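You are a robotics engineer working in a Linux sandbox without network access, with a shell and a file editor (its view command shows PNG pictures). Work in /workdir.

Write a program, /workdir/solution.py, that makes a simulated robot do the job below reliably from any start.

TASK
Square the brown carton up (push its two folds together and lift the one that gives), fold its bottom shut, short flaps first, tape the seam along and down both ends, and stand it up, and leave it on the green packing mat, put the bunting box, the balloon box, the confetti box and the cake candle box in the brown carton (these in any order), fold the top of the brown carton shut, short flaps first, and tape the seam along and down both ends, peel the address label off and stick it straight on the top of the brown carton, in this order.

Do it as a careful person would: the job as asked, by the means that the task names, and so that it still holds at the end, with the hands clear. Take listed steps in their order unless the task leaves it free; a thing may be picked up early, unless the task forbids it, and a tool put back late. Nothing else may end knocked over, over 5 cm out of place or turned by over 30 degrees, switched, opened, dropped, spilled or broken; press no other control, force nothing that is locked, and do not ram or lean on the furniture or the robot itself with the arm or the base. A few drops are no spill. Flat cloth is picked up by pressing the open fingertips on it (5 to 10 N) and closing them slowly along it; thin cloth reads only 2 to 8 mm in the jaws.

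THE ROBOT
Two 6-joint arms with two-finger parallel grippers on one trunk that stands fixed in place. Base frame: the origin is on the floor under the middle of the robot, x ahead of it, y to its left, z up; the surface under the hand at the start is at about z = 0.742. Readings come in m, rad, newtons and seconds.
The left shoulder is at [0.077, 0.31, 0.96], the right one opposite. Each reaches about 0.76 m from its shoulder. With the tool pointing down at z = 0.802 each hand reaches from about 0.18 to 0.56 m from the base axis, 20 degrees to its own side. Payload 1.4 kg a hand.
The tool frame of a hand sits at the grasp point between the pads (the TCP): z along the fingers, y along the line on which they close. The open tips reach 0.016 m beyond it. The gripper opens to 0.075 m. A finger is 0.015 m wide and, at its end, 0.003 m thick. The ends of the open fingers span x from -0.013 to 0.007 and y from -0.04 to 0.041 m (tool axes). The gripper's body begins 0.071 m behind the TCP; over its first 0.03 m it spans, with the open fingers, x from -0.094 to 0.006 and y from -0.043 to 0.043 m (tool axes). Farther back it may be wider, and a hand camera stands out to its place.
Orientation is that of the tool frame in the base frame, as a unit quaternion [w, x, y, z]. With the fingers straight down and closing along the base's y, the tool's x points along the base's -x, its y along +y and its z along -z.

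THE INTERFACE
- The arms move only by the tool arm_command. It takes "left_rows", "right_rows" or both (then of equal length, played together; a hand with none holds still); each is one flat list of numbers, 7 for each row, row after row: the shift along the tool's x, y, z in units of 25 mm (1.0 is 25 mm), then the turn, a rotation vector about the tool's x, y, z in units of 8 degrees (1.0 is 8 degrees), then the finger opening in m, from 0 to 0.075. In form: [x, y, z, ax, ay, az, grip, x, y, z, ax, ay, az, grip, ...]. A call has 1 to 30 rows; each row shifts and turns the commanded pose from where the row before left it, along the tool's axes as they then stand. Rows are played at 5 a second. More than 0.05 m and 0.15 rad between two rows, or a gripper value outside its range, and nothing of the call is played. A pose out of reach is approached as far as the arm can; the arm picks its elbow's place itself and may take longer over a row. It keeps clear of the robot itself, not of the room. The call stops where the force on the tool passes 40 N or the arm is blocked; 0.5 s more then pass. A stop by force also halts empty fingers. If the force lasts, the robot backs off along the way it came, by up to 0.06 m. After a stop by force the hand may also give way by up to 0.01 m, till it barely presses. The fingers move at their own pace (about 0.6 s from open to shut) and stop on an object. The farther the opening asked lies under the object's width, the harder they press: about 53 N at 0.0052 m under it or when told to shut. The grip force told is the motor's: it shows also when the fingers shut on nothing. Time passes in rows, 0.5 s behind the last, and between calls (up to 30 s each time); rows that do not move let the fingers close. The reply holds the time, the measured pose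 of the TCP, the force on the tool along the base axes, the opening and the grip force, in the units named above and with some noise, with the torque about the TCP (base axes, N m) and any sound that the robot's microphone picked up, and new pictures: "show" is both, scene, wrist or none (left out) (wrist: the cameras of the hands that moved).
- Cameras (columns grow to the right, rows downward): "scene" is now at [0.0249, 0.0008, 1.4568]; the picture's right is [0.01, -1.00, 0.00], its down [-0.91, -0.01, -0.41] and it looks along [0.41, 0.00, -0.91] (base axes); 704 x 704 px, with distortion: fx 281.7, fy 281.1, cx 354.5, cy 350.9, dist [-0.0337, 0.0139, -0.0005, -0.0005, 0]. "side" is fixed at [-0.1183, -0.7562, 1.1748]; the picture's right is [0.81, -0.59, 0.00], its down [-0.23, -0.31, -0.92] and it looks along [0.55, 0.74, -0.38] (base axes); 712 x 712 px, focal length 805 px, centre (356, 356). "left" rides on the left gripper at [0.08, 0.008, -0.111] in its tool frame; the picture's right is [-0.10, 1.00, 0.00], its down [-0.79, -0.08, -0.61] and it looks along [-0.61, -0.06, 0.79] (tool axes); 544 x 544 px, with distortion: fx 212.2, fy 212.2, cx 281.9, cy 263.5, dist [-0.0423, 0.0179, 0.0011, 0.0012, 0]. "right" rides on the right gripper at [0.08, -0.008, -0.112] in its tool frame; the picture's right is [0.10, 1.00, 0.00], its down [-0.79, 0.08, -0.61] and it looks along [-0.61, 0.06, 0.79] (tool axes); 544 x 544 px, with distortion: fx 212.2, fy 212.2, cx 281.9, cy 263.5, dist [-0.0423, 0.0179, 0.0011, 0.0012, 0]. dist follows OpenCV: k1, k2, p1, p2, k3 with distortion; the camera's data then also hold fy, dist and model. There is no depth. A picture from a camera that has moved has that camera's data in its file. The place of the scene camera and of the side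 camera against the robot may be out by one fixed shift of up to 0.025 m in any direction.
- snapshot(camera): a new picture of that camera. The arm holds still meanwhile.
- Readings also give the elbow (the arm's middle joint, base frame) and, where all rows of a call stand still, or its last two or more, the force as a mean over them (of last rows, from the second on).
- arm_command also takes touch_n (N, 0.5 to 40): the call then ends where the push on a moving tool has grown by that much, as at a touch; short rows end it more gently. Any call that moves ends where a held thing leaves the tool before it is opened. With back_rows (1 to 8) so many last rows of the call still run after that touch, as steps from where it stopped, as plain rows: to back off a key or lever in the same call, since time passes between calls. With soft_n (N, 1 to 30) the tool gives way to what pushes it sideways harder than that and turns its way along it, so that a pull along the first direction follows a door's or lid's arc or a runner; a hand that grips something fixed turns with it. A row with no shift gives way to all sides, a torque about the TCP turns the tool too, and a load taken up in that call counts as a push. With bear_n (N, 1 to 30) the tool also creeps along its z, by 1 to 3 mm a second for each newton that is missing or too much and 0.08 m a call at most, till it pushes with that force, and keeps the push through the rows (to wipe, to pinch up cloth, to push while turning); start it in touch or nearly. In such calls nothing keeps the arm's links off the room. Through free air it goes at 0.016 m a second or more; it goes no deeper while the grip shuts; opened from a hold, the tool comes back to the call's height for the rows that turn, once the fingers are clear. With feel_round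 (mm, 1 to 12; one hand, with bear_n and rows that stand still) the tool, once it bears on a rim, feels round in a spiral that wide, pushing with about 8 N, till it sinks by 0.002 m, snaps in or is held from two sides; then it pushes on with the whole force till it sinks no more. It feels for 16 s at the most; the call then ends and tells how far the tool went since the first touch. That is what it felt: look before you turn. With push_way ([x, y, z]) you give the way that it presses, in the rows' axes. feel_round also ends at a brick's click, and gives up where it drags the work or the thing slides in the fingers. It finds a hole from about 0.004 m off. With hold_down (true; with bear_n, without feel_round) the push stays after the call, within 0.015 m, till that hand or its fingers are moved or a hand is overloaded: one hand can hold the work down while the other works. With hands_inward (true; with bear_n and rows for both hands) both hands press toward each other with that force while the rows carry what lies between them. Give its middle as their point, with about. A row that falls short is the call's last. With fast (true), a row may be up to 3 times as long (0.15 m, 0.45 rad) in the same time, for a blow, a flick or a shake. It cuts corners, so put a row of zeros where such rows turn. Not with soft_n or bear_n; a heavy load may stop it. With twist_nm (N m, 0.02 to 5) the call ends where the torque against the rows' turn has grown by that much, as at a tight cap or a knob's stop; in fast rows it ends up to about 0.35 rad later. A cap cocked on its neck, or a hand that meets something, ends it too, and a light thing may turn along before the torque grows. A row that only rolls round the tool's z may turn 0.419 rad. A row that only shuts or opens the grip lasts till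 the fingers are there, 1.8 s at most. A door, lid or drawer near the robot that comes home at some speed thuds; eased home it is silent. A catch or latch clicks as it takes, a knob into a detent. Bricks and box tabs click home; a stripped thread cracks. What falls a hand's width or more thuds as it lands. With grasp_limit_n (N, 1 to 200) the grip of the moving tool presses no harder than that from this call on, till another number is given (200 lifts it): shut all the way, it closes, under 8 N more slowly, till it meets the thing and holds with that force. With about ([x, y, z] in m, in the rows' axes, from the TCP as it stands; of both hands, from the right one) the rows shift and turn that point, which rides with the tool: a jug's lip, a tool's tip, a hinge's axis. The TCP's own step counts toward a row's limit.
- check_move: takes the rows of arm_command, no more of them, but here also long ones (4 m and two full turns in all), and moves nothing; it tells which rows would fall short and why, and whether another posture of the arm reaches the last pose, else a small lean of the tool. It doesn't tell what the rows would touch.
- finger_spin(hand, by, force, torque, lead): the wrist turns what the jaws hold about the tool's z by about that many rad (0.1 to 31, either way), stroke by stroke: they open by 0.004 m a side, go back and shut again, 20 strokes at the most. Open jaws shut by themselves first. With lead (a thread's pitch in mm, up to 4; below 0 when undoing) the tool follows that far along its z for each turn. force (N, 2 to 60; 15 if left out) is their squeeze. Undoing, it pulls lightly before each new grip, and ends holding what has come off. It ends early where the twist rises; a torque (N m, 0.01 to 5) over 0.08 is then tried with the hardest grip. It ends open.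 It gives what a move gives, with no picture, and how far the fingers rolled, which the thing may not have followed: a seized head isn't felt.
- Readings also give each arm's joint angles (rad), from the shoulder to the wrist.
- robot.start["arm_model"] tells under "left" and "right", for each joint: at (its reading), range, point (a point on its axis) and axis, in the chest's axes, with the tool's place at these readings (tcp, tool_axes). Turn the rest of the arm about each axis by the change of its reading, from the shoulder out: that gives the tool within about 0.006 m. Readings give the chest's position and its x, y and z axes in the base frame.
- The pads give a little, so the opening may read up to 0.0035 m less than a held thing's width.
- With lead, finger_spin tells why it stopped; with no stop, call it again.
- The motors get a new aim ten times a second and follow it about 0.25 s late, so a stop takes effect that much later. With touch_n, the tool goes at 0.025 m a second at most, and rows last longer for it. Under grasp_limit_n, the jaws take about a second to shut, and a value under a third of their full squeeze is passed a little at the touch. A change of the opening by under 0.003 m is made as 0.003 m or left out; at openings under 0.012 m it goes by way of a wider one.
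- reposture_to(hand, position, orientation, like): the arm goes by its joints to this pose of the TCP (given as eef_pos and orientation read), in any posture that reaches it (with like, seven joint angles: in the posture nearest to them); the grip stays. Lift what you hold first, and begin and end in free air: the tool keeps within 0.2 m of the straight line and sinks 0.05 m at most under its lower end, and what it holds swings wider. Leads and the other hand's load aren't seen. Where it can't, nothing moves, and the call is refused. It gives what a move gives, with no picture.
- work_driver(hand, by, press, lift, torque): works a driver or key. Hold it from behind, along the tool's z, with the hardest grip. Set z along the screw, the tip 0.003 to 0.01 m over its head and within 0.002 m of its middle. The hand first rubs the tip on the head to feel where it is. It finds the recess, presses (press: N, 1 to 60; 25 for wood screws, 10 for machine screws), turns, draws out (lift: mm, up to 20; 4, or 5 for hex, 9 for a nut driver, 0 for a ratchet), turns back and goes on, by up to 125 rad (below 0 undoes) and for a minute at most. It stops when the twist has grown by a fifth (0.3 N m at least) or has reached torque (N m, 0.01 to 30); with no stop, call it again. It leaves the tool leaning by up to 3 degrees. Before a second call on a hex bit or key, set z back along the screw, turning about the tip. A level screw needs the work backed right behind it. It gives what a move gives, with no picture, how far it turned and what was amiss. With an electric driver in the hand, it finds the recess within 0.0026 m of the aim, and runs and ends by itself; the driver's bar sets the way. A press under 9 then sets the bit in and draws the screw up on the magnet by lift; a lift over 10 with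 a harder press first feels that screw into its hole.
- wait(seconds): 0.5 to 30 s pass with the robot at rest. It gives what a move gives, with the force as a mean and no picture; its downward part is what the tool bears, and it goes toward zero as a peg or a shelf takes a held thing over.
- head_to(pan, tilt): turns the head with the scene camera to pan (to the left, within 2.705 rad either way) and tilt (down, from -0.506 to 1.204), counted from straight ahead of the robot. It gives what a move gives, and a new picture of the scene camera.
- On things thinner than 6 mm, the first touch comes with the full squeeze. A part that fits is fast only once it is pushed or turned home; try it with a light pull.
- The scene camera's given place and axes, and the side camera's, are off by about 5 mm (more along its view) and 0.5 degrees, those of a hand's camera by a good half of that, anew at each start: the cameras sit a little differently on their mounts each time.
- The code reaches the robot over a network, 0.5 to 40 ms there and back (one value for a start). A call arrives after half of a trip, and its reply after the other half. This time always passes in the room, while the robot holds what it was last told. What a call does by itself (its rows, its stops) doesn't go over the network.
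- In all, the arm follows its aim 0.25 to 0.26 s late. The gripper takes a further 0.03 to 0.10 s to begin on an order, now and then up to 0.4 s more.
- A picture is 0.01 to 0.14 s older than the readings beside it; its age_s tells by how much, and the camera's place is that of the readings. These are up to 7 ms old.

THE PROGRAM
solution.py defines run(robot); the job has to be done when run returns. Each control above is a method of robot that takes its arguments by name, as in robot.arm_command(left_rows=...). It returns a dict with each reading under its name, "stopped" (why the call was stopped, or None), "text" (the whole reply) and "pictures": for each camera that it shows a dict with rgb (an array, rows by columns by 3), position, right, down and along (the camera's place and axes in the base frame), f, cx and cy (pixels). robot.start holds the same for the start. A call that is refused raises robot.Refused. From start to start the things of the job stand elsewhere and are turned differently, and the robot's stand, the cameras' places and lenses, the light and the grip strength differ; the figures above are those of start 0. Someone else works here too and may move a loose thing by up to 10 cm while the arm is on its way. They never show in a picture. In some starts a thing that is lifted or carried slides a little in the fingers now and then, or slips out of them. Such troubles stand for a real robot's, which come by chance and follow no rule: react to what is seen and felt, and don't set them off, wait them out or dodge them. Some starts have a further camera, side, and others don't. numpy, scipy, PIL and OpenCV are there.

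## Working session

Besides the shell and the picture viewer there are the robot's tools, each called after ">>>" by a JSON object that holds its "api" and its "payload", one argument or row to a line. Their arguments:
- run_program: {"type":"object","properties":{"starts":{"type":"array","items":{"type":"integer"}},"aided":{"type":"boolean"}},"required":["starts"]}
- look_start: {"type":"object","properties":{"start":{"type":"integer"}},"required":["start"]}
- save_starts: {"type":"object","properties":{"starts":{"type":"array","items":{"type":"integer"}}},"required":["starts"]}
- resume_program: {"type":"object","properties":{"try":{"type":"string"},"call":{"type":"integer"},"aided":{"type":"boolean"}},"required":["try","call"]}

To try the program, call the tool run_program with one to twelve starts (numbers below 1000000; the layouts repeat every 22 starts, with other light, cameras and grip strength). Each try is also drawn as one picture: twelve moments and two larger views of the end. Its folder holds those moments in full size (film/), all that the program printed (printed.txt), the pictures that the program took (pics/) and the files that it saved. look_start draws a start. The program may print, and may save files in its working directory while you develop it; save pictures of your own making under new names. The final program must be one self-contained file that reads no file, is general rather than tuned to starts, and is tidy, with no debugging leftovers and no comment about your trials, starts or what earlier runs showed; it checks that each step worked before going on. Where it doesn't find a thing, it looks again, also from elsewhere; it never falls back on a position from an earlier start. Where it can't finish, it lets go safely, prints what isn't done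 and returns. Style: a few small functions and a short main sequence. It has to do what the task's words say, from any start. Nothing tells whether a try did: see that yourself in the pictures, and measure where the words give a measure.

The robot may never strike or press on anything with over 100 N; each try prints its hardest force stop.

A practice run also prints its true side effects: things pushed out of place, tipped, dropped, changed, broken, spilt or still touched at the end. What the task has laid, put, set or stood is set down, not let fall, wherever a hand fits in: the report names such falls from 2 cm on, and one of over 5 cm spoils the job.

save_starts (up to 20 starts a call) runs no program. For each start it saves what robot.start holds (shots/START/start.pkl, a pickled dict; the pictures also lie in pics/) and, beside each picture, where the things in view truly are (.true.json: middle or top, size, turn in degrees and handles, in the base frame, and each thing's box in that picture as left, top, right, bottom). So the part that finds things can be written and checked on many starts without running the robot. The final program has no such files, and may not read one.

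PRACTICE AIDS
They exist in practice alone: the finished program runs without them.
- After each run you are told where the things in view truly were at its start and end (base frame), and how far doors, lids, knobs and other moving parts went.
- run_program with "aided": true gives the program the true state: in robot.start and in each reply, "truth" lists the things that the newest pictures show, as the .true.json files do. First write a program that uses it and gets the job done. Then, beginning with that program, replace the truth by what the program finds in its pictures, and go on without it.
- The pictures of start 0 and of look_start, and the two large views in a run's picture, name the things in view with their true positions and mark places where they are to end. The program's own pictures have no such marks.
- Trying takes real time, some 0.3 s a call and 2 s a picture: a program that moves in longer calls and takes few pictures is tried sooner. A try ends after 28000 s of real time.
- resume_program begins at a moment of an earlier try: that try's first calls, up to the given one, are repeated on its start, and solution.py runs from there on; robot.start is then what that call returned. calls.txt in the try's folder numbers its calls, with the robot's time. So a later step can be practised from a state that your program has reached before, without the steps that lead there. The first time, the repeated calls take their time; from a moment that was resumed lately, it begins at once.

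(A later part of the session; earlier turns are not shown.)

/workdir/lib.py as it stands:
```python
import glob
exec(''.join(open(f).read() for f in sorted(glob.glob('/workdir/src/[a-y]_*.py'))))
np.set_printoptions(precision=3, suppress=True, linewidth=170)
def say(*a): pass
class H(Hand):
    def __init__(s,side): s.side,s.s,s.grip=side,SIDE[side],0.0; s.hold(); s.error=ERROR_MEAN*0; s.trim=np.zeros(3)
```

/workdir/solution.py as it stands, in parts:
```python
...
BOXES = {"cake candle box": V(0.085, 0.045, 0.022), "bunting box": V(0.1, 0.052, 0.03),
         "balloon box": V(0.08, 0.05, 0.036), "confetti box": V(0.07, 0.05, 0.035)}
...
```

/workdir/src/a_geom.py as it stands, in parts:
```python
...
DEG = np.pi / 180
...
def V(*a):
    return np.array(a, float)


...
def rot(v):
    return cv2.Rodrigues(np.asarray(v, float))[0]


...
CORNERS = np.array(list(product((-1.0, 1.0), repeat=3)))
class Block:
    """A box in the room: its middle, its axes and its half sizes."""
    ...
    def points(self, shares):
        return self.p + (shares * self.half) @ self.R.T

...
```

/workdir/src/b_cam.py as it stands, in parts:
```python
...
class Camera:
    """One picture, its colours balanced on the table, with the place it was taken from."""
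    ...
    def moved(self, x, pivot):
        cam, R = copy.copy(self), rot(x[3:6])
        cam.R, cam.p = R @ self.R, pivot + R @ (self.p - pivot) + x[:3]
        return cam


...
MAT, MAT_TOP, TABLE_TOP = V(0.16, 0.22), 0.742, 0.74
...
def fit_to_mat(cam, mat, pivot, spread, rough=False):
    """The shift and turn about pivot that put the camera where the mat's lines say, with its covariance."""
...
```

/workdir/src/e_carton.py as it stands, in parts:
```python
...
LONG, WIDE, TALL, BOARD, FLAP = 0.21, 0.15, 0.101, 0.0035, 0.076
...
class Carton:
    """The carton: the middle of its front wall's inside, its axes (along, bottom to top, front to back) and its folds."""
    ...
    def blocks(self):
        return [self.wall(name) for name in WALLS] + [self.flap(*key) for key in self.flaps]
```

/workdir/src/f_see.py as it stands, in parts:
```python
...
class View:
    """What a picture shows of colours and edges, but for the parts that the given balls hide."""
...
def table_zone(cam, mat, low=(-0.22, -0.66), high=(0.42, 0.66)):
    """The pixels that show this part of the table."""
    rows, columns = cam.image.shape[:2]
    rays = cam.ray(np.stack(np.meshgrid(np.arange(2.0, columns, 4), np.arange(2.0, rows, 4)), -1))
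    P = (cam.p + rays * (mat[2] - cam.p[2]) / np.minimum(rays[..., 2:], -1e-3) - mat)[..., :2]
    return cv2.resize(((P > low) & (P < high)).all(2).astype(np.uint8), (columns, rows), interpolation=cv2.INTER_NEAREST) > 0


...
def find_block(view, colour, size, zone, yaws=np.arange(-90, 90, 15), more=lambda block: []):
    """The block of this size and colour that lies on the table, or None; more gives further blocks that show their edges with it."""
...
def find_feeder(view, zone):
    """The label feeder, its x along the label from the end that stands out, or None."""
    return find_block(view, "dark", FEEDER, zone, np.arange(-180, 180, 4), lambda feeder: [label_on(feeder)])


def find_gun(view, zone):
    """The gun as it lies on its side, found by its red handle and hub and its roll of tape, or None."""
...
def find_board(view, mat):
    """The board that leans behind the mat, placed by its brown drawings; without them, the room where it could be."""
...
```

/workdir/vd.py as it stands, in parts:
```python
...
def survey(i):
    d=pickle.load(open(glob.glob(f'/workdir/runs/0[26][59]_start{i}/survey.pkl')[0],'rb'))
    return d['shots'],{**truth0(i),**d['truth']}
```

```bash
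cd /workdir; cat src/k_boxes.py src/l_label.py src/z_dev.py; cat scan.py; cat k15.py
```

```text
# ---------------------------------------------------------------- the boxes

def box_grip(box, pitch, along, opening):
    """The pose that has the box between the pads, along so far from its middle, the fingers pointing down toward its x."""
    return box.p + box.R @ V(along, 0, max(box.half[2] - 0.008, 0.019 - box.half[2])), box.R @ lean(0, pitch), opening


def turned_about(box):
    return Block(box.p, box.R @ rot(np.pi * Z), box.half)


def take_box(rig, hand, name, pose, blocks):
    """Grip the box in this pose and lift it; tell whether it came."""
    box = rig.things.pop(name)
    rig.travel(hand, raised(pose, 0.06), [box, *blocks])
    rig.settle({hand: raised(pose, 0.035)}, within=0.002)
    rig.move({hand: [pose]}, speed=0.08, rest=1)
    rig.grip(hand, 0.0, grasp_limit_n=12)
    corners = box.p + (np.array(list(product((-1, 0, 1), (-1, 1), (-1, 1)))) * box.half) @ box.R.T
    hand.hold(np.column_stack([(corners - pose[0]) @ pose[1], np.zeros(len(corners))]), 0.4)
    rig.move({hand: [raised(pose, 0.06)[:2]]}, speed=0.1)
    say('   box grip', name, hand.opening, hand.force)  # DEV
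    return abs(hand.opening - 2 * box.half[1]) < 0.006


def put_box(rig, hand, path, blocks):
    """Lower the held box along the path, let go, and come back up."""
    rig.travel(hand, (*path[0][:2], 0.0), blocks)
    rig.settle({hand: path[0][:2]}, within=0.002)
    rig.move({hand: [pose[:2] for pose in path[1:]]}, speed=0.08, rest=1)
    tell(rig, 'lowered')  # DEV
    hand.hold()
    rig.grip(hand, path[-1][2])
    rig.move({hand: path[-2::-1]}, speed=0.1)


def stowing(hand, carton, box, row):
    """Ways to lay a box flat in the carton's half that is farther from the hand, in the far row (1) or the near one (-1)."""
    onward, away = -hand.s * carton.seam, cross(carton.seam, Z)
    middle = carton.middle + onward * (LONG / 2 - 0.009 - box.half[0]) - (TALL / 2 - 1.5 * BOARD - box.half[2]) * Z
    places = ((0.038, 15), (0.034, 12), (0.03, 8)) if row > 0 else ((0.027, 6), (0.023, 0))
    for (across, tilt), pitch, grip in product(places, (50, 45, 55, 40), (0.064, 0.056, 0.072)):
        there = Block(middle + row * across * away + box.half[1] * np.sin(tilt * DEG) * Z,
                      rot(row * tilt * DEG * -carton.seam) @ rot(bearing(onward) * Z), box.half)
        along = min(grip - (middle - carton.middle) @ onward, box.half[0] - 0.012)
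        pose = box_grip(there, pitch, along, 2 * box.half[1] + 0.006)
        yield there, (pitch, along), [(pose[0] + height * Z - row * away * inward, *pose[1:])
                                      for height, inward in ((0.195, across), (0.14, across), (0.09, 0.7 * across), (0.045, 0.005), (0, 0))]


def stow(rig, carton, hand, name, row, stowed):
    """Put one box in the carton."""
    box, blocks = rig.things[name], carton.blocks()
    around = [thing for key, thing in rig.things.items() if key != name] + blocks
    offers = []
    for there, grip, path in stowing(hand, carton, box, row):
        room = margin(hand, path, blocks + stowed, floor=-0.005)
        for side in (box, turned_about(box)):
            pick = box_grip(side, *grip, OPEN)
            offers.append((min(room + 0.005, margin(hand, [pick, raised(pick, 0.06)], around)), pick, there, path))
    room, pick, there, path = max(offers, key=lambda offer: offer[0])
    say('   stow', name, '%.3f' % room, why(hand, path, blocks + stowed), '|', why(hand, [pick, raised(pick, 0.06)], around))  # DEV
    if room < 0:
        raise Failed(f"the {name} can't be reached")
    take_box(rig, hand, name, pick, blocks)
    put_box(rig, hand, path, blocks)
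    return Block(V(*there.p[:2], rig.mat[2] + 2 * BOARD + box.half[2]), rot(bearing(carton.seam) * Z), box.half - 0.004 * Y)


# ---------------------------------------------------------------- the label

TAB, FREE = 0.013, 0.078
LABEL_BALLS = np.array([(x, y, 0.1, 0.01) for x in (-0.03, 0.03) for y in (-0.04, 0.04)])


def label_spot(carton):
    return carton.top + 0.033 * cross(Z, carton.seam)


def laying(carton, pitch, camera):
    """The path that brings the pinched label down along the seam, its free end first, and then draws the fingers out."""
    s = carton.seam
    R, end = lean(bearing(-s) / DEG, pitch, camera), label_spot(carton) - s * LABEL[0] / 2
    way = [tips(end + FREE * (s * np.cos(a) + Z * np.sin(a)) - R[:, 2] * (LABEL[0] - TAB - FREE), R)
           for a in np.linspace(pitch + 30, 0, 7) * DEG]
    return [raised(way[0], 0.03), *way, (way[-1][0] + 0.03 * s, R, 0.012), (way[-1][0] + 0.045 * s + 0.03 * Z, R, 0.012)]


def peel(rig, label, camera, blocks):
    """Pinch the end of the label that stands out from the feeder, and draw the label up and off."""
    hand, onward = rig.left, label.R[:, 0]
    tab = label.p - onward * (LABEL[0] / 2 - TAB)

    def way(pitch):
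        pinch = tips(tab, lean(bearing(onward) / DEG, pitch, camera), 0.03)
        step = onward * (1 - np.cos((pitch + 10) * DEG)) + Z * np.sin((pitch + 10) * DEG)
        return [backed(pinch, 0.04), pinch, tips(tab + 0.1 * step, pinch[1]), tips(tab + 0.1 * step + 0.08 * Z, pinch[1])]

    path = choose(hand, [way(pitch) for pitch in (30, 22, 15, 8)], blocks)
    rig.travel(hand, path[0], [*blocks, label])
    rig.settle({hand: path[0]})
    rig.move({hand: path[1:2]}, speed=0.05, rest=1)
    rig.grip(hand, 0.0, grasp_limit_n=200)
    rig.move({hand: path[2:]}, speed=0.05, rest=1)
    hand.hold(LABEL_BALLS)


def stick(rig, carton, lay):
    """Lay the held label down along the path, let go of it under the other hand's fingers, and rub it down."""
    left, right = rig.hands
    s, blocks, middle = carton.seam, carton.blocks(), label_spot(carton)

    def rub(along, opening, force=5, height=0.003):
        return pushing(tips(middle + along * s + height * Z, R, opening), -force * Z)

    rig.travel(left, lay[0], blocks)
    rig.settle({left: lay[0]})
    left.hold()
    rig.move({left: lay[1:-2]}, speed=0.04, rest=1)
    tell(rig, 'laid', ('side',), NAMES)  # DEV
    R = choose(right, [[tips(middle + along * s + 0.003 * Z, lean(bearing(s) / DEG - turn, pitch), 0.05) for along in (-0.015, -0.053, 0.053)]
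                       for turn in (0, 20) for pitch in (50, 60, 40)], list(rig.things.values()), [*bodies(left, lay[-3:-1]), left.body(parked(left))],
               enough=0.012)[0][1]
    rig.travel(right, rub(-0.015, 0.05, 0, 0.03)[:3], blocks)
    rig.move({right: [rub(-0.015, 0.05, 0), rub(-0.015, 0.05), rub(-0.053, 0.05), rub(-0.015, 0.05)]}, speed=0.05, rest=1)
    rig.grip(left, 0.012)
    rig.move({left: lay[-2:]}, speed=0.04)
    tell(rig, 'away', ('side',), NAMES)  # DEV
    park(rig, left, carton)
    rig.move({right: [rub(0.053, 0.05), rub(0.053, 0.05, 0, 0.013), rub(0.053, 0.016, 0, 0.013), rub(0.053, 0.016, 0),
                      rub(0.053, 0.016), rub(-0.053, 0.016), rub(-0.053, 0.016, 0, 0.04)]}, speed=0.05)


def put_label(rig, carton, label):
    lay = choose(rig.left, [laying(carton, pitch, camera) for pitch in (25, 30, 35, 40) for camera in (-90, 90)], list(rig.things.values()))
    peel(rig, label, 90 * np.sign(lay[0][1][2, 1] * lean(0, 30, 90)[2, 1]), carton.blocks())
    stick(rig, carton, lay)


# ================================================================ dev harness
import pickle, os, sys, json, traceback, time
np.set_printoptions(precision=3, suppress=True, linewidth=170)
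LOG = open('log.txt', 'w'); DRY = False; HOOK = None
def say(*a):
    print(*a, file=LOG); LOG.flush()
class Counted:
    def __init__(s, robot, n=0): s.r = robot; s.n = n; s.start = robot.start; s.truth = {}; s.note(robot.start)
    def note(s, r):
        s.now = {t['name']: t for t in r.get('truth', [])}
        s.truth.update(s.now)
    def __getattr__(s, name):
        f = getattr(s.r, name)
        def g(**k):
            r = f(**k); s.n += 1; s.note(r)
            if r.get('stopped'): say('   [%d] stop:' % s.n, str(r['stopped'])[:150])
            for line in r.get('text', '').split('\n'):
                if not line.startswith(('left_', 'right_', 'clock', 'chest', 'head', 'left joints', 'right joints', 'stopped in', 'stops so', 'taken')) and line: say('   [%d] text:' % s.n, line[:200])
            return r
        return g
class Packer(pickle.Pickler):
    def persistent_id(s,o):
        return (type(o).__name__,o.__dict__) if globals().get(type(o).__name__) is type(o) and hasattr(o,'__dict__') else None
class Unpacker(pickle.Unpickler):
    def persistent_load(s,k):
        o=globals()[k[0]].__new__(globals()[k[0]]); o.__dict__.update(k[1]); return o
def checkpoint(rig, name, **state):
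    robot, reply = rig.robot, rig.reply; rig.robot = rig.reply = None
    f=open(f'cp_{name}.pkl', 'wb'); Packer(f,4).dump(dict(n=robot.n, truth=robot.truth, rig={k: v for k, v in rig.__dict__.items() if k not in ('left', 'right', 'hands')}, hands=[h.__dict__ for h in rig.hands], state=state)); f.close()
    rig.robot, rig.reply = robot, reply; say('== checkpoint', name, 'call', robot.n)
def restore(robot, path):
    d = Unpacker(open(path, 'rb')).load(); c = Counted(robot, d['n']); c.truth = {**d['truth'], **c.truth}
    rig = Rig.__new__(Rig); rig.things={}; rig.__dict__.update(d['rig']); rig.robot, rig.reply = c, robot.start
    rig.hands = [Hand.__new__(Hand) for _ in range(2)]
    for h, s in zip(rig.hands, d['hands']): h.trim=np.zeros(3); h.hold(); h.__dict__.update(s)
    rig.left, rig.right = rig.hands
    globals()['RIG'] = rig
    return rig, d['state']
def tell(rig, tag='', cams=('side',), names=None):
    T = {}
    for c in cams:
        rig.call('snapshot', camera=c); T.update(rig.robot.now)
    out = []
    for n, t in T.items():
        if 'now' in t: out.append(n[13:].replace(' flap', '').replace('bottom', 'B').replace('top', 'T') + '=%.0f' % t['now'])
        elif n in (names or ('brown carton',)): out.append('%s %s y%s t%s' % (n, t.get('centre'), t.get('yaw'), t.get('tilt')))
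    out = [o.replace('brown carton','C').replace('front ','f').replace('back ','b').replace('left ','l').replace('right ','r') for o in out if not o.endswith(('=0','=-0')) and not o.startswith('back wall')]
    say('[%d]' % rig.robot.n, tag, 'L', rig.left.pose[0], rig.left.force.round(0), 'R', rig.right.pose[0], rig.right.force.round(0), ' '.join(sorted(out)))
    return T
def run(robot):
    try: experiment(robot)
    except Exception: say(traceback.format_exc()); print('EXC')
    pickle.dump(DATA,open('data.pkl','wb'))
DATA=[]; _play=Rig.play
def play(rig,tracks,**o):
    r=_play(rig,tracks,**o)
    if not r:
        for h in rig.hands: DATA.append((h.side,h.aim,h.reading,h.force,h.torque))
    return r
Rig.play=play
def tip(p,Rm,g=0.0): return (p-Rm[:,2]*TIP,Rm,g)
def flat(T):
    c=T['brown carton']; C=V(*c['centre'][:2],0.742); a=c['yaw']*DEG; u=V(np.cos(a),np.sin(a),0); return C,u,np.cross(Z,u)
def stiff(rig,h):
    q0=joints_for(h.side,*h.aim)[0]; q1=joints_for(h.side,*h.reading)[0]; p,_,P,A=chain(h.side,q1); J=np.vstack([np.cross(A,p-P).T,A.T])
    say('     ',h.side,'dq',q1-q0,'tau',(J.T@np.r_[h.force,rig.reply[h.side+'_wrist_torque']]).round(2))
def chk(h,pose,tag=''):
    b=balls(h.side,pose[:2],pose[2] if len(pose)>2 else 0); say('   chk',tag,h.side,'room %.2f plinth %.3f table %.3f'%(h.room(pose[:2]),PLINTH.clearance(b),TABLE.clearance(b[4:])))
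def fresh(robot):
    rig=Rig(Counted(robot)); globals()['RIG']=rig; return rig
def low(p,Rm,g=0.075):
    "pose that puts the lower finger's tip at p"
    up=Rm[:,1]*np.sign(Rm[2,1]); return (p-Rm[:,2]*TIP+up*(g/2+0.0015),Rm,g)
def campose(at, target, up):
    "tool pose that puts the hand camera at `at`, with `target` in the free upper part of the picture; `up`: where tool x points"
    d=unit(target-at); R=frame(d,up)@rot(Y*12*DEG); return at-R@CAMERA,R
def merit(h,pose,blocks=()):
    b=balls(h.side,pose[:2],pose[2] if len(pose)>2 else 0)
    return min(h.room(pose[:2])*0.1,PLINTH.clearance(b),TABLE.clearance(b[4:]),*[k.clearance(b) for k in blocks])
def bestview(h,at,target,other=None,blocks=()):
    d=unit(target-at); e=unit(np.cross(d,V(0.3,0.2,1))); out=[]
    ob=balls(other.side,other.pose,other.opening) if other else None
    for a in np.arange(0,360,15)*DEG:
        for t in (-5,0,5):
            R=frame(d,rot(d*a)@e)@rot(Y*t*DEG); pose=(at-R@CAMERA,R,0.075); m=merit(h,pose,blocks)
            if other:
                b=balls(h.side,pose[:2],0.075); m=min(m,(np.linalg.norm(b[:,None,:3]-ob[None,:,:3],axis=2)-b[:,None,3]-ob[None,:,3]).min())
            out.append((m,pose))
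    m,pose=max(out,key=lambda o:o[0]); say('   view merit %.3f'%m,pose[0]); return pose if m>0.005 else None
def truth_blocks(T,gun=None):
    out=[]
    for n,t in T.items():
        if n.endswith(' box') or n in ('label feeder','red tape gun'): out.append(Block(t['centre'],rot(Z*t['yaw']*DEG),V(*t['size'])/2))
    if gun and 'red tape gun' not in T: out.append(Block(V(gun[0],gun[1],0.769),rot(Z*gun[2]*DEG),V(0.307,0.125,0.058)/2))
    return out
def angles(T): return {n[13:].replace(' flap','').replace('bottom','B').replace('top','T'):t['now'] for n,t in T.items() if 'now' in t}
def true_carton(rig,guess=None,cams=('side','scene'),tag='see'):
    if DRY: return guess
    T=tell(rig,tag,cams); old=rig.robot.truth; c=guess.but() if guess else None
    if c is None:
        C,u,v=flat(old); c=Carton(C+BOARD*Z,np.column_stack([u,v,Z]))
    for n,t in T.items():
        w=n.split()
        if 'now' not in t: continue
        if w[3]=='wall': c.skew=(180-t['now'] if w[2]=='back' else t['now'])*DEG
        else: c.flaps[w[2],1 if w[3]=='top' else -1]=t['now']*DEG
    def res(x):
        k=c.but(p=c.p+x[:3],R=rot(x[3:])@c.R); out=[]
        for n,t in T.items():
            w=n.split()
            if n=='brown carton': out+=[*(k.wall('front').p-t['centre'])]
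            elif 'now' in t: out+=[*((k.wall(w[2]) if w[3]=='wall' else k.flap(w[2],1 if w[3]=='top' else -1)).p-t['centre'])]
        return np.r_[out,x*1e-4]
    f=least_squares(res,np.zeros(6)); x=f.x
    if abs(f.fun).max()>0.002: say('   true_carton misfit %.4f'%abs(f.fun).max())
    return c.but(p=c.p+x[:3],R=rot(x[3:])@c.R)
def flatten(c):
    "the same carton with its axes snapped to the level"
    k=np.argmax(abs(c.R[2])); n=c.R[:,k]*np.sign(c.R[2,k]); ax=np.cross(n,Z)
    return c.placed(c.middle,rot(ax)@c.R)
def why(hand,path,blocks,other=None):
    out=[]
    for n,pose in enumerate(path):
        q,r=joints_for(hand.side,*pose[:2]); m=np.minimum(q-LOW,HIGH-q); out.append((0.15*r if r>=0.03 else r-1,n,'reach' if r<m.min()-1e-9 else 'J%d'%(m.argmin()+1)))
        if r<0.03: continue
        b=hand.body(pose)
        for k,blk,bb,e in [('plinth',PLINTH,b,0),('table',TABLE,b[10:],0.004)]+[('blk%d'%i,x,b,0) for i,x in enumerate(blocks)]:
            cl=[blk.clearance(x[None]) for x in bb]; out.append((min(cl)+e,n,'%s/ball%d'%(k,np.argmin(cl)+len(b)-len(bb))))
        if other is not None: out.append((apart(b,other[min(n,len(other)-1)]),n,'other'))
    seen=set(); res=[]
    for v,n,k in sorted(out):
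        if k.split('/')[0] not in seen and len(res)<3 and v<0.03: seen.add(k.split('/')[0]); res.append('%s@%d %.3f'%(k,n,v))
    return ', '.join(res)

_move=Rig.move; STEP=0
def move(rig,paths,**o):
    n=max(len(p) for p in paths.values())
    if not STEP or n<8 or DRY: return _move(rig,paths,**o)
    for k in range(0,n,STEP):
        r=_move(rig,{h:p[k:k+STEP] for h,p in paths.items() if p[k:k+STEP]},**o); tell(rig,'step%d'%k)
        if r: return r
Rig.move=move
"dev: kinematic feasibility of the steps"
import lib
from lib import *
NOTES=[]
def _say(*a):
    if a[0].strip() in('choose',): NOTES.append((float(a[2]),a[1][0]+':'+str(a[-1]).split(',')[0]))
    if a[0].strip() in('stow',): NOTES.append((float(a[2]),str(a[3]).split(',')[0]+'|'+a[5].split(',')[0]))
lib.say=_say; lib.tell=lambda *a,**k:None; lib.NAMES=()
src=open('/workdir/src/z_dev.py').read(); exec(src[src.index('def why('):src.index('_move=Rig')],lib.__dict__)
class Dry(Rig):
    routes=False
    def __init__(s,mat):
        s.left,s.right=s.hands=[H('left'),H('right')]; s.mat=V(*mat); s.things={}
        for h in s.hands: h.aim=h.reading=parked(h); h.opening=0.003; h.force=np.zeros(3)
    def play(s,tracks,**o):
        for h,t in tracks.items(): h.aim=h.reading=t[-1][0]; h.grip=h.opening=t[-1][1]
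    def travel(s,h,goal,blocks=()):
        if s.routes: return Rig.travel(s,h,goal,blocks)
        if h.room(goal[:2])<0: raise Failed('travel goal')
        h.aim=h.reading=goal[:2]; h.grip=goal[2]
    def settle(s,poses,**k): s.move({h:[p] for h,p in poses.items()})
_ch=lib.choose_hand
def choose_hand(rig,ways,blocks,hands,enough=0.025):
    n=len(NOTES)
    try: return _ch(rig,ways,blocks,hands,enough)
    finally: best=max(NOTES[n:]); del NOTES[n:]; NOTES.append(best)
lib.choose_hand=choose_hand
def trial(f):
    NOTES.clear()
    try: f()
    except Failed as e: return '   X %-14s'%(min(NOTES)[1].split()[0] if NOTES and min(NOTES)[0]<-0.01 else str(e)[2:16])
    m=min(NOTES); return '%4d %-14s'%(m[0]*1000,(m[1].split() or [''])[0][:14] if m[0]<0.006 else '')
def stand(x,y,psi,end):
    c=Carton(V(0,0,0),LYING,90*DEG)
    if end==TOP:
        for w in WALLS: c.flaps[w,BOTTOM]=90*DEG
    else: c.flaps['back',BOTTOM]=-31*DEG
    return c.placed(V(x,y,0.8685 if end==BOTTOM else 0.794),standing(psi*DEG,end))
def table(title,f,xs,ys):
    from multiprocessing import Pool
    global _f; _f=f
    with Pool(os.cpu_count()) as p: r=p.map(_one,[(x,y) for x in xs for y in ys])
    print('##',title,' y=',ys)
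    for n,x in enumerate(xs): print('%.3f'%x,*r[n*len(ys):(n+1)*len(ys)])
import os
def _one(a): return trial(lambda:_f(*a))
from scan import *
M=(0.485,0,0.742)
def flat(x,y,skew):
    c=Carton(V(x,y,MAT_TOP+BOARD),LYING,skew*DEG); c.flaps['back',BOTTOM]=-32*DEG; return c
table('fold1',lambda x,y:fold_walls(Dry(M),flat(x,y,2),88*DEG),(0.46,0.48,0.5,0.52),(0.0,0.03,0.06,0.09,0.125,0.16))
table('fold2',lambda x,y:fold_walls(Dry(M),flat(x,y,31),135*DEG),(0.46,0.48,0.5,0.52),(-0.06,-0.03,0,0.03,0.06,0.09))
def close(c):
    rig=Dry(M); fold_right(rig,c); c=c.folded(c.facing(-c.seam),72*DEG); fold_left(rig,c); c=c.folded(c.facing(c.seam),72*DEG); c=tuck(rig,c); c=fold_long(rig,c)
    rig.things['gun']=lying_gun(V(0.47,-0.38,0.765),-85*DEG); tape(rig,c,0.05)
for end in (BOTTOM,TOP):
  for psi in (95,105,115):
    table('close %d psi %d'%(end,psi),lambda x,y:close(stand(x,y,psi,end)),(0.44,0.47,0.5,0.535),(-0.08,-0.05,-0.02,0.01))
```

```bash
cd /workdir; for f in e17 e28 e29 e31 e32 e34 e5 e9; do echo "#### $f"; cat $f.py; done; cat dry.py lay.py vd.py k13.py k14.py last.sh
```

```text
#### e17
def experiment(robot):
    rig,st=restore(robot,'/workdir/runs/006_start7/cp_cal.pkl'); L,R=rig.hands; T=rig.robot.truth
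    rig.things=dict(enumerate(truth_blocks(T,(0.57,-0.35,14))))
    C,u,v=flat(T); c=Carton(C+BOARD*Z,np.column_stack([u,v,Z])); m=rig.mat
    raise_flap(rig,c); c.flaps['back',BOTTOM]=-32*DEG; c=flatten(true_carton(rig,c))
    goal=c.but(p=V(0.48,m[1]+0.075,c.p[2]),R=LYING); shift(rig,c,goal); c=flatten(true_carton(rig,goal))
    fold_walls(rig,c,88*DEG); c=flatten(true_carton(rig,c.but(skew=31*DEG)))
    goal=c.but(p=V(0.47,m[1]-0.03,c.p[2]),R=LYING); shift(rig,c,goal); c=flatten(true_carton(rig,goal))
    checkpoint(rig,'half',c=c)
    fold_walls(rig,c,147*DEG); c=flatten(true_carton(rig,c.but(skew=89*DEG)))
    checkpoint(rig,'square',c=c)
    goal=c.placed(V(0.47,m[1]-0.02,0.8685),np.column_stack([-Y,-Z,X]))
    carry(rig,c,goal,90*DEG); c=true_carton(rig,goal)
    checkpoint(rig,'bottomup',c=c)
#### e28
def experiment(robot):
    global STEP
    rig,st=restore(robot,'/workdir/runs/049_start7/cp_long.pkl'); L,R=rig.hands; c=st['c']; m=rig.mat
    rig.things={k:b for k,b in rig.things.items() if b.half[0]<0.15 or k=='board'}
    rig.things['gun']=g=Block(V(0.564,-0.331,0.769),rot(14*DEG*Z),V(0.1535,0.0625,0.029)); h=g.p+g.R@HANDLE
    turn_gun(rig,c.blocks(),V(0.47,-0.38,h[2]),-85*DEG)
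    tape(rig,c); c=flatten(true_carton(rig,c)); say(rig.robot.now.get('red tape gun'),rig.things['gun'].p)
    checkpoint(rig,'taped',c=c)
    g=c.placed(V(0.51,-0.02,m[2]+WIDE/2+BOARD),rot(Y*np.pi/2)@standing(90*DEG,BOTTOM)); say(g.R,c.R)
    STEP=3
    lay_over(rig,c,g); STEP=0
    c=flatten(true_carton(rig,g)); checkpoint(rig,'lying',c=c); say(c.middle,g.middle)
    g=c.placed(V(0.47,-0.04,m[2]+TALL/2+BOARD/2),rot(15*DEG*Z)@rot(Y*np.pi)@standing(90*DEG,BOTTOM))
    upend(rig,c,g)
    c=flatten(true_carton(rig,g)); checkpoint(rig,'upright',c=c); say(c.middle,g.middle,c.R)
#### e29
def experiment(robot):
    global STEP
    rig,st=restore(robot,'/workdir/runs/061_start7/cp_lying.pkl'); L,R=rig.hands; c=st['c']; m=rig.mat
    g=c.placed(V(0.47,-0.04,m[2]+TALL/2+BOARD/2),rot(15*DEG*Z)@rot(Y*np.pi)@standing(90*DEG,BOTTOM))
    STEP=3
    upend(rig,c,g)
    c=flatten(true_carton(rig,g)); checkpoint(rig,'upright',c=c); say(c.middle,g.middle,c.R)
#### e31
def true_box(T,n):
    t=T[n]; sz=V(*t['size']); return Block(t['centre'],rot(Z*(t['yaw']+(90 if sz[0]<sz[1] else 0))*DEG),BOXES[n]/2)
def experiment(robot):
    global STEP
    rig,st=restore(robot,'/workdir/runs/062_start7/cp_upright.pkl'); L,R=rig.hands; c=st['c']; m=rig.mat
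    rig.things={k:b for k,b in rig.things.items() if isinstance(k,str) or b.half.max()>0.055}; say(list(rig.things))
    for n in BOXES: rig.things[n]=true_box(rig.robot.truth,n)
    stowed=[]; g=c.placed(V(0.44,0,c.middle[2]),rot(-15*DEG*Z)@c.R); slide(rig,c,g); c=flatten(true_carton(rig,g))
    for n,h,row in zip(BOXES,(L,L,R,R),(1,-1,1,-1)):
        park(rig,rig.other(h),c)
        stowed.append(stow(rig,c,h,n,row,stowed)); c=flatten(true_carton(rig,c)); say(c.middle,stowed[-1].p,rig.robot.truth[n])
    park(rig,R,c); true_carton(rig,c); say([rig.robot.truth[n] for n in BOXES])
    checkpoint(rig,'loaded',c=c)
#### e32
def experiment(robot):
    global STEP
    rig,st=restore(robot,'/workdir/runs/063_start7/cp_loaded.pkl'); L,R=rig.hands; c=st['c']; m=rig.mat
    def see(g): return flatten(true_carton(rig,g))
    g=c.placed(V(0.46,-0.04,c.middle[2]),rot(15*DEG*Z)@c.R); slide(rig,c,g); c=see(g)
    fold_right(rig,c); c=see(c.folded(c.facing(-c.seam),72*DEG)); checkpoint(rig,'one',c=c)
    fold_left(rig,c); c=see(c.folded(c.facing(c.seam),72*DEG)); checkpoint(rig,'two',c=c)
    c=see(tuck(rig,c)); checkpoint(rig,'tucked',c=c)
    c=see(fold_long(rig,c)); checkpoint(rig,'long',c=c)
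    tape(rig,c); c=see(c); checkpoint(rig,'taped',c=c)
#### e34
NAMES=('address label','brown carton')
def experiment(robot):
    rig,st=restore(robot,'/workdir/runs/065_start7/cp_taped.pkl'); L,R=rig.hands; c=st['c']; m=rig.mat
    label=Block(V(0.562,0.345,0.8155),rot(-8*DEG*Z),V(0.057,0.038,0))
    park(rig,R,c)
    put_label(rig,c,label)
    park(rig,R,c); tell(rig,'end',('side','scene'),NAMES); say(c.top,c.seam)
    g=rig.things['gun']; home=lying_gun(V(0.564,-0.331,0.769)+rot(14*DEG*Z)@HANDLE,14*DEG)
    turn_gun(rig,c.blocks(),home.p+home.R@HANDLE,14*DEG); park(rig,R,c); tell(rig,'end',('side','scene'),('red tape gun',))
    checkpoint(rig,'done',c=c)
#### e5
def experiment(robot):
    rig=fresh(robot); L,R=rig.hands; T=rig.robot.truth
    if DRY: T.update(__import__('lay').truth0(18))
    rig.mat=V(*T['green packing mat']['top'])
    rig.swing({h:parked(h) for h in rig.hands})
    if not DRY: calibrate(rig)
    checkpoint(rig,'cal')
    C,u,v=flat(T); say(C,u,v)
    RL=lean(-70,24,-90); RR=lean(60,60,0)
    e=C+0.07*u+0.1265*v+0.0065*Z; far=C+0.075*u-0.1305*v+0.002*Z
    chk(L,low(e,RL)); chk(R,tip(far,RR))
    rig.swing({L:low(e+0.02*v+0.1*Z,RL),R:tip(far-0.02*v+0.08*Z,RR)})
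    rig.move({L:[low(e+0.02*v,RL)],R:[tip(far-0.02*v,RR)]},speed=0.08,rest=1)
    rig.move({R:[tip(far,RR)]},speed=0.03,rest=1); tell(rig,'before',('side','left'))
    for k in (0.005,0.015,0.03,0.045,0.06):
        rig.move({L:[low(e-k*v,RL)]},speed=0.02,rest=2); tell(rig,'in %.3f'%k,('side','left'))
    checkpoint(rig,'in',e=e,RL=RL)
    rig.move({L:[low(e+0.02*v,RL)]},speed=0.04,rest=2); tell(rig,'out',('side','left'))
#### e9
def experiment(robot):
    rig=fresh(robot); L,R=rig.hands
    rig.swing({h:parked(h) for h in rig.hands})
    r=rig.call('snapshot',camera='scene'); shots=[r['pictures']['scene']]
    r=rig.call('head_to',pan=0.0,tilt=0.45); shots.append(r['pictures']['scene'])
    pickle.dump(dict(truth=rig.robot.truth,shots=shots),open('survey.pkl','wb'))
#!/usr/bin/env python3
"""Runs solution.py against a kinematic stand-in, to catch reach errors and typos."""
import os,sys,pickle,numpy as np
from scipy.spatial.transform import Rotation
sys.path.insert(0,"/workdir"); os.makedirs('/tmp/dry',exist_ok=True); os.chdir('/tmp/dry')
G={}; exec(compile(open('/workdir/solution.py').read(),'solution.py','exec'),G)
class Mock:
    Refused=RuntimeError
    def __init__(s):
        s.start=pickle.load(open('/workdir/shots/%s/start.pkl'%(sys.argv[1] if len(sys.argv)>1 else 7),'rb')); s.P={}; s.g={}
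    def reply(s,pics=()):
        r=dict(s.start); r['stopped']=None; r['text']=''; r['truth']=[]
        for h in G['RIG'].hands:
            p,R=s.P.get(h.side,h.aim); x,y,z,w=Rotation.from_matrix(R).as_quat()
            r[h.side+'_eef_pos']=list(p); r[h.side+'_orientation']=[w,x,y,z]; r[h.side+'_opening']=s.g.get(h.side,h.grip)
        return r
    def arm_command(s,**k):
        for h in G['RIG'].hands:
            rows=np.reshape(k.get(h.side+'_rows',[]),(-1,7)); p,R=h.aim
            for r in rows:
                assert np.linalg.norm(r[:3])*0.025<0.0501*(3 if k.get('fast') else 1) and (np.linalg.norm(r[3:6])*8*np.pi/180<0.1501*(3 if k.get('fast') else 1) or np.linalg.norm(r[3:5])<1e-6) and 0<=r[6]<=0.075,r
                p=p+R@r[:3]*0.025; R=R@G['rot'](r[3:6]*8*np.pi/180); s.g[h.side]=r[6]
            s.P[h.side]=(p,R)
        return s.reply()
    def __getattr__(s,n): return lambda **k: s.reply()
G['DRY']=True
G['run'](Mock())
t=open('log.txt').read().split('\n'); print('\n'.join(l[:220] for l in t if not l.startswith(('[','      ')) or l.startswith('[np') or '-v' in sys.argv)[-2500:])
import json,numpy as np,sys
from PIL import Image,ImageDraw
def truth0(i):
    T={}
    for c in ['scene','right','left','side']:
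        for t in json.load(open(f'/workdir/shots/{i}/pics/000_{c}.true.json'))['things']: T[t['name']]=t
    return T
if __name__=='__main__':
    W,H=330,200; S=260; im=Image.new('RGB',(W*5,H*5),'white'); d=ImageDraw.Draw(im)
    for i in range(22):
        T=truth0(i); ox,oy=(i%5)*W+W/2,(i//5)*H+H+0.12*S
        px=lambda p:(ox-p[1]*S,oy-p[0]*S)
        def rect(c,a,sx,sy,col,off=0,fill=None):
            u=np.array([np.cos(np.radians(a)),np.sin(np.radians(a))]); v=np.array([-u[1],u[0]]); c=np.array(c[:2])+off*u
            d.polygon([px(c+u*sx/2*a+v*sy/2*b) for a,b in((1,1),(1,-1),(-1,-1),(-1,1))],outline=col,fill=fill)
        m=T['green packing mat']['top']; rect(m,0,.32,.44,'green'); d.line([px((0.16,-.45)),px((0.16,.45))],fill='black'); d.line([px((m[0]-0.2,-.6)),px((m[0]-.2,.6))],fill='grey')
        c=T['brown carton']; rect(c['centre'],c['yaw'],.36,.253,'brown',0.075); rect(c['centre'],c['yaw'],.15,.1,'brown',-0.03)
        for n,col in(('bunting box','magenta'),('balloon box','lime'),('confetti box','gold'),('cake candle box','blue'),('label feeder','black'),('address label','grey')):
            if n in T: t=T[n]; rect(t['centre'],t['yaw'],t['size'][0],t['size'][1],col,fill=col if 'box' in n else None)
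        if 'red tape gun' in T: t=T['red tape gun']; rect(t['centre'],t['yaw'],t['size'][0],t['size'][1],'red')
        d.text((ox-W/2+4,oy-H-0.12*S+4),'%d m=(%.3f,%.2f) yaw %d'%(i,m[0],m[1],c['yaw']),fill='black')
    im.save('v/lay.png')
"dev: survey data"
from lib import *
from lay import truth0
import pickle,glob
def survey(i):
    d=pickle.load(open(glob.glob(f'/workdir/runs/0[26][59]_start{i}/survey.pkl')[0],'rb'))
    return d['shots'],{**truth0(i),**d['truth']}
from vd import *
import time
E={}; ims=[]; B=[]
for i in range(22):
    shots,T=survey(i); cam=Camera(shots[0]); m=V(*T['green packing mat']['top']); m0=find_mat(cam)
    x,_=fit_to_mat(cam,m,cam.p,np.r_[[0.02]*3,[0.012]*3],rough=True); c=cam.moved(x,cam.p)
    v=View(c); zone=table_zone(c,m); out=[]; t0=time.time(); im=cv2.resize(cam.rgb,None,fx=3,fy=3,interpolation=cv2.INTER_CUBIC)
    def draw(P,col=(0,255,255)): cv2.polylines(im,[cv2.convexHull(((c.pixel(P)*3+1)*16).astype(np.int32))],True,col,1,cv2.LINE_AA,4)
    for n in BOXES:
        b=find_block(v,n,BOXES[n],zone); t=T[n]; yaw=t['yaw']+(90 if t['size'][0]<t['size'][1] else 0)
        if b is None: out.append('NONE %.2f'%v.quality); continue
        e=np.r_[(b.p-t['centre'])[:2]*1000,wrap(bearing(b.R[:,0])/DEG-yaw,180)]; E.setdefault(n,[]).append(np.r_[e,v.quality])
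    b=find_feeder(v,table_zone(c,m,(-0.15,0),(0.42,0.66))); t=T['address label']; yaw=t['yaw']+90
    if b is None: out.append('no feeder %.2f'%v.quality)
    else: E.setdefault('feeder',[]).append(np.r_[(label_on(b).p-t['centre'])[:2]*1000,wrap(bearing(b.R[:,0])/DEG-yaw,360),v.quality]); draw(b.points(CORNERS))
    find_board(v,m); k=cam.rgb.copy(); k[tuple(v.pixels.T)]=(255,0,255); u,w=c.pixel(m+V(0.25,0,0.12)).astype(int); B.append(cv2.resize(k[max(w-100,0):w+100,u-130:u+130],(390,300)))
    g=find_gun(v,zone)
    if g is None: out.append('no gun %.2f'%v.quality)
    else:
        out.append(str([T['red tape gun']['centre'],g.p,T['red tape gun']['yaw'],bearing(g.R[:,0])/DEG]) if 'red tape gun' in T else '')
        for P in GUN_PARTS: draw(g.p+P@g.R.T)
        draw(g.p+(RING*(0.012,0.012,0.025)+ROLLER)@g.R.T)
        u,w=(c.pixel(g.p)*3).astype(int); ims.append(im[w-200:w+200,u-200:u+200])
    if ''.join(out) or abs(m0-m+x[:3]).max()>0.012: print(i,((m0-m+x[:3])*1000).round(),*out,'%.1fs'%(time.time()-t0))
for n,e in E.items(): e=np.array(e); print(n,len(e),'mean',e.mean(0),'sd',e.std(0),'max',abs(e).max(0),'minq %.2f'%e[:,3].min())
cv2.imwrite('v/m1.png',np.vstack([np.hstack(B[k:k+4]) for k in (4,16)])[...,::-1])
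from vd import *
for i in range(22):
    shots,T=survey(i); cam=Camera(shots[0]); m=V(*T['green packing mat']['top'])
    x,_=fit_to_mat(cam,m,cam.p,np.r_[[0.02]*3,[0.012]*3],rough=True); c=cam.moved(x,cam.p); v=View(c)
    if i==7:
        u,w=cam.pixel(m+V(0.25,0,0.12)).astype(int); u,w=c.pixel(m+V(0.25,0,0.12)).astype(int)
        px=lambda a,b:V(u-130+(a-1170)/1.5,w-100+b/1.5)
        print([c.on_level(px(*p),z) for p,z in (((1295,210),0.742),((1495,225),0.742),((1291,54),1.006),((1525,66),1.006))])
    b=find_board(v,m); t=T['brown carton']; a=t['yaw']*DEG; true=Carton(V(*t['centre'][:2],MAT_TOP+BOARD),rot(a*Z))
    mask=v.patch('carton',table_zone(c,m,(-0.3,-0.3),(0.25,0.3))); votes=v.votes(v.coloured('carton'))
    p,R=best_place(v,mask,true.middle[2],lambda p,R:v.match(votes,true.placed(p,R).blocks()),np.arange(-150,30,10))
    print(i,'foot',(b.points(V(-1,0,-1))-m)[:2],b.half[1],((p-true.middle)*1000).round(1),'%.1f'%((bearing(R[:,0])-a)/DEG))
#!/bin/bash
# last.sh: print the newest run's log and make a montage of its side pictures
cd /workdir; d=$(ls -d runs/*/ | tail -1); echo $d; cat $d/log.txt | cut -c1-330
rm -f v/m1.png; cam=${1:-side}; cols=${2:-4}; size=${3:-400}; crop=${4:+@$4}
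./mont.py v/m1.png $cols $size $(ls $d/pics/*_$cam.png | grep -v /000_ | tail -${5:-16} | sed "s/$/$crop/")
```

```bash
cd /workdir; cat > k16.py <<'E'
from vd import *
from PIL import Image,ImageDraw
W,H=420,250; S=330; im=Image.new('RGB',(W*4,H*6),'white'); d=ImageDraw.Draw(im); LAY={}
for i in range(22):
    shots,T=survey(i); cam=Camera(shots[0]); m=V(*T['green packing mat']['top'])
    x,_=fit_to_mat(cam,m,cam.p,np.r_[[0.02]*3,[0.012]*3],rough=True); c=cam.moved(x,cam.p); v=View(c); zone=table_zone(c,m)
    th={n:find_block(v,n,BOXES[n],zone) for n in BOXES}; th['feeder']=find_feeder(v,table_zone(c,m,(-0.15,0),(0.42,0.66))); th['gun']=find_gun(v,zone); th['board']=find_board(v,m)
    t=T['brown carton']; ct=Carton(V(*t['centre'][:2],MAT_TOP+BOARD),rot(t['yaw']*DEG*Z))
    LAY[i]=dict(mat=m,things={k:(b.p,b.R,b.half) for k,b in th.items()},carton=(ct.p,ct.R))
    ox,oy=(i%4)*W+W/2,(i//4)*H+H+0.14*S
    px=lambda p:(ox-p[1]*S,oy-p[0]*S)
    def rect(b,col,fill=None):
        P=b.points(CORNERS)[:,:2].astype(np.float32); d.polygon([px(p) for p in cv2.convexHull(P)[:,0]],outline=col,fill=fill)
    rect(Block(m,np.eye(3),V(.16,.22,0)),'green'); d.line([px((0.16,-.45)),px((0.16,.45))],fill='black'); d.line([px((m[0]-0.2,m[1]-.64)),px((m[0]-.2,m[1]+.64))],fill='grey')
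    for b in ct.blocks(): rect(b,'brown')
    for n,col in(('bunting box','magenta'),('balloon box','lime'),('confetti box','gold'),('cake candle box','blue'),('feeder','black'),('gun','red'),('board','grey')): rect(th[n],col,col if 'box' in n else None)
    d.text((ox-W/2+4,oy-H-0.14*S+4),'%d m=(%.3f,%.2f) yaw %d'%(i,m[0],m[1],t['yaw']),fill='black')
im.save('v/lay.png'); pickle.dump(LAY,open('LAY.pkl','wb'))
E
cat lib.py; python3 k16.py
```

```text
import glob
exec(''.join(open(f).read() for f in sorted(glob.glob('/workdir/src/[a-y]_*.py'))))
np.set_printoptions(precision=3, suppress=True, linewidth=170)
def say(*a): pass
class H(Hand):
    def __init__(s,side): s.side,s.s,s.grip=side,SIDE[side],0.0; s.hold(); s.error=ERROR_MEAN*0; s.trim=np.zeros(3)
```

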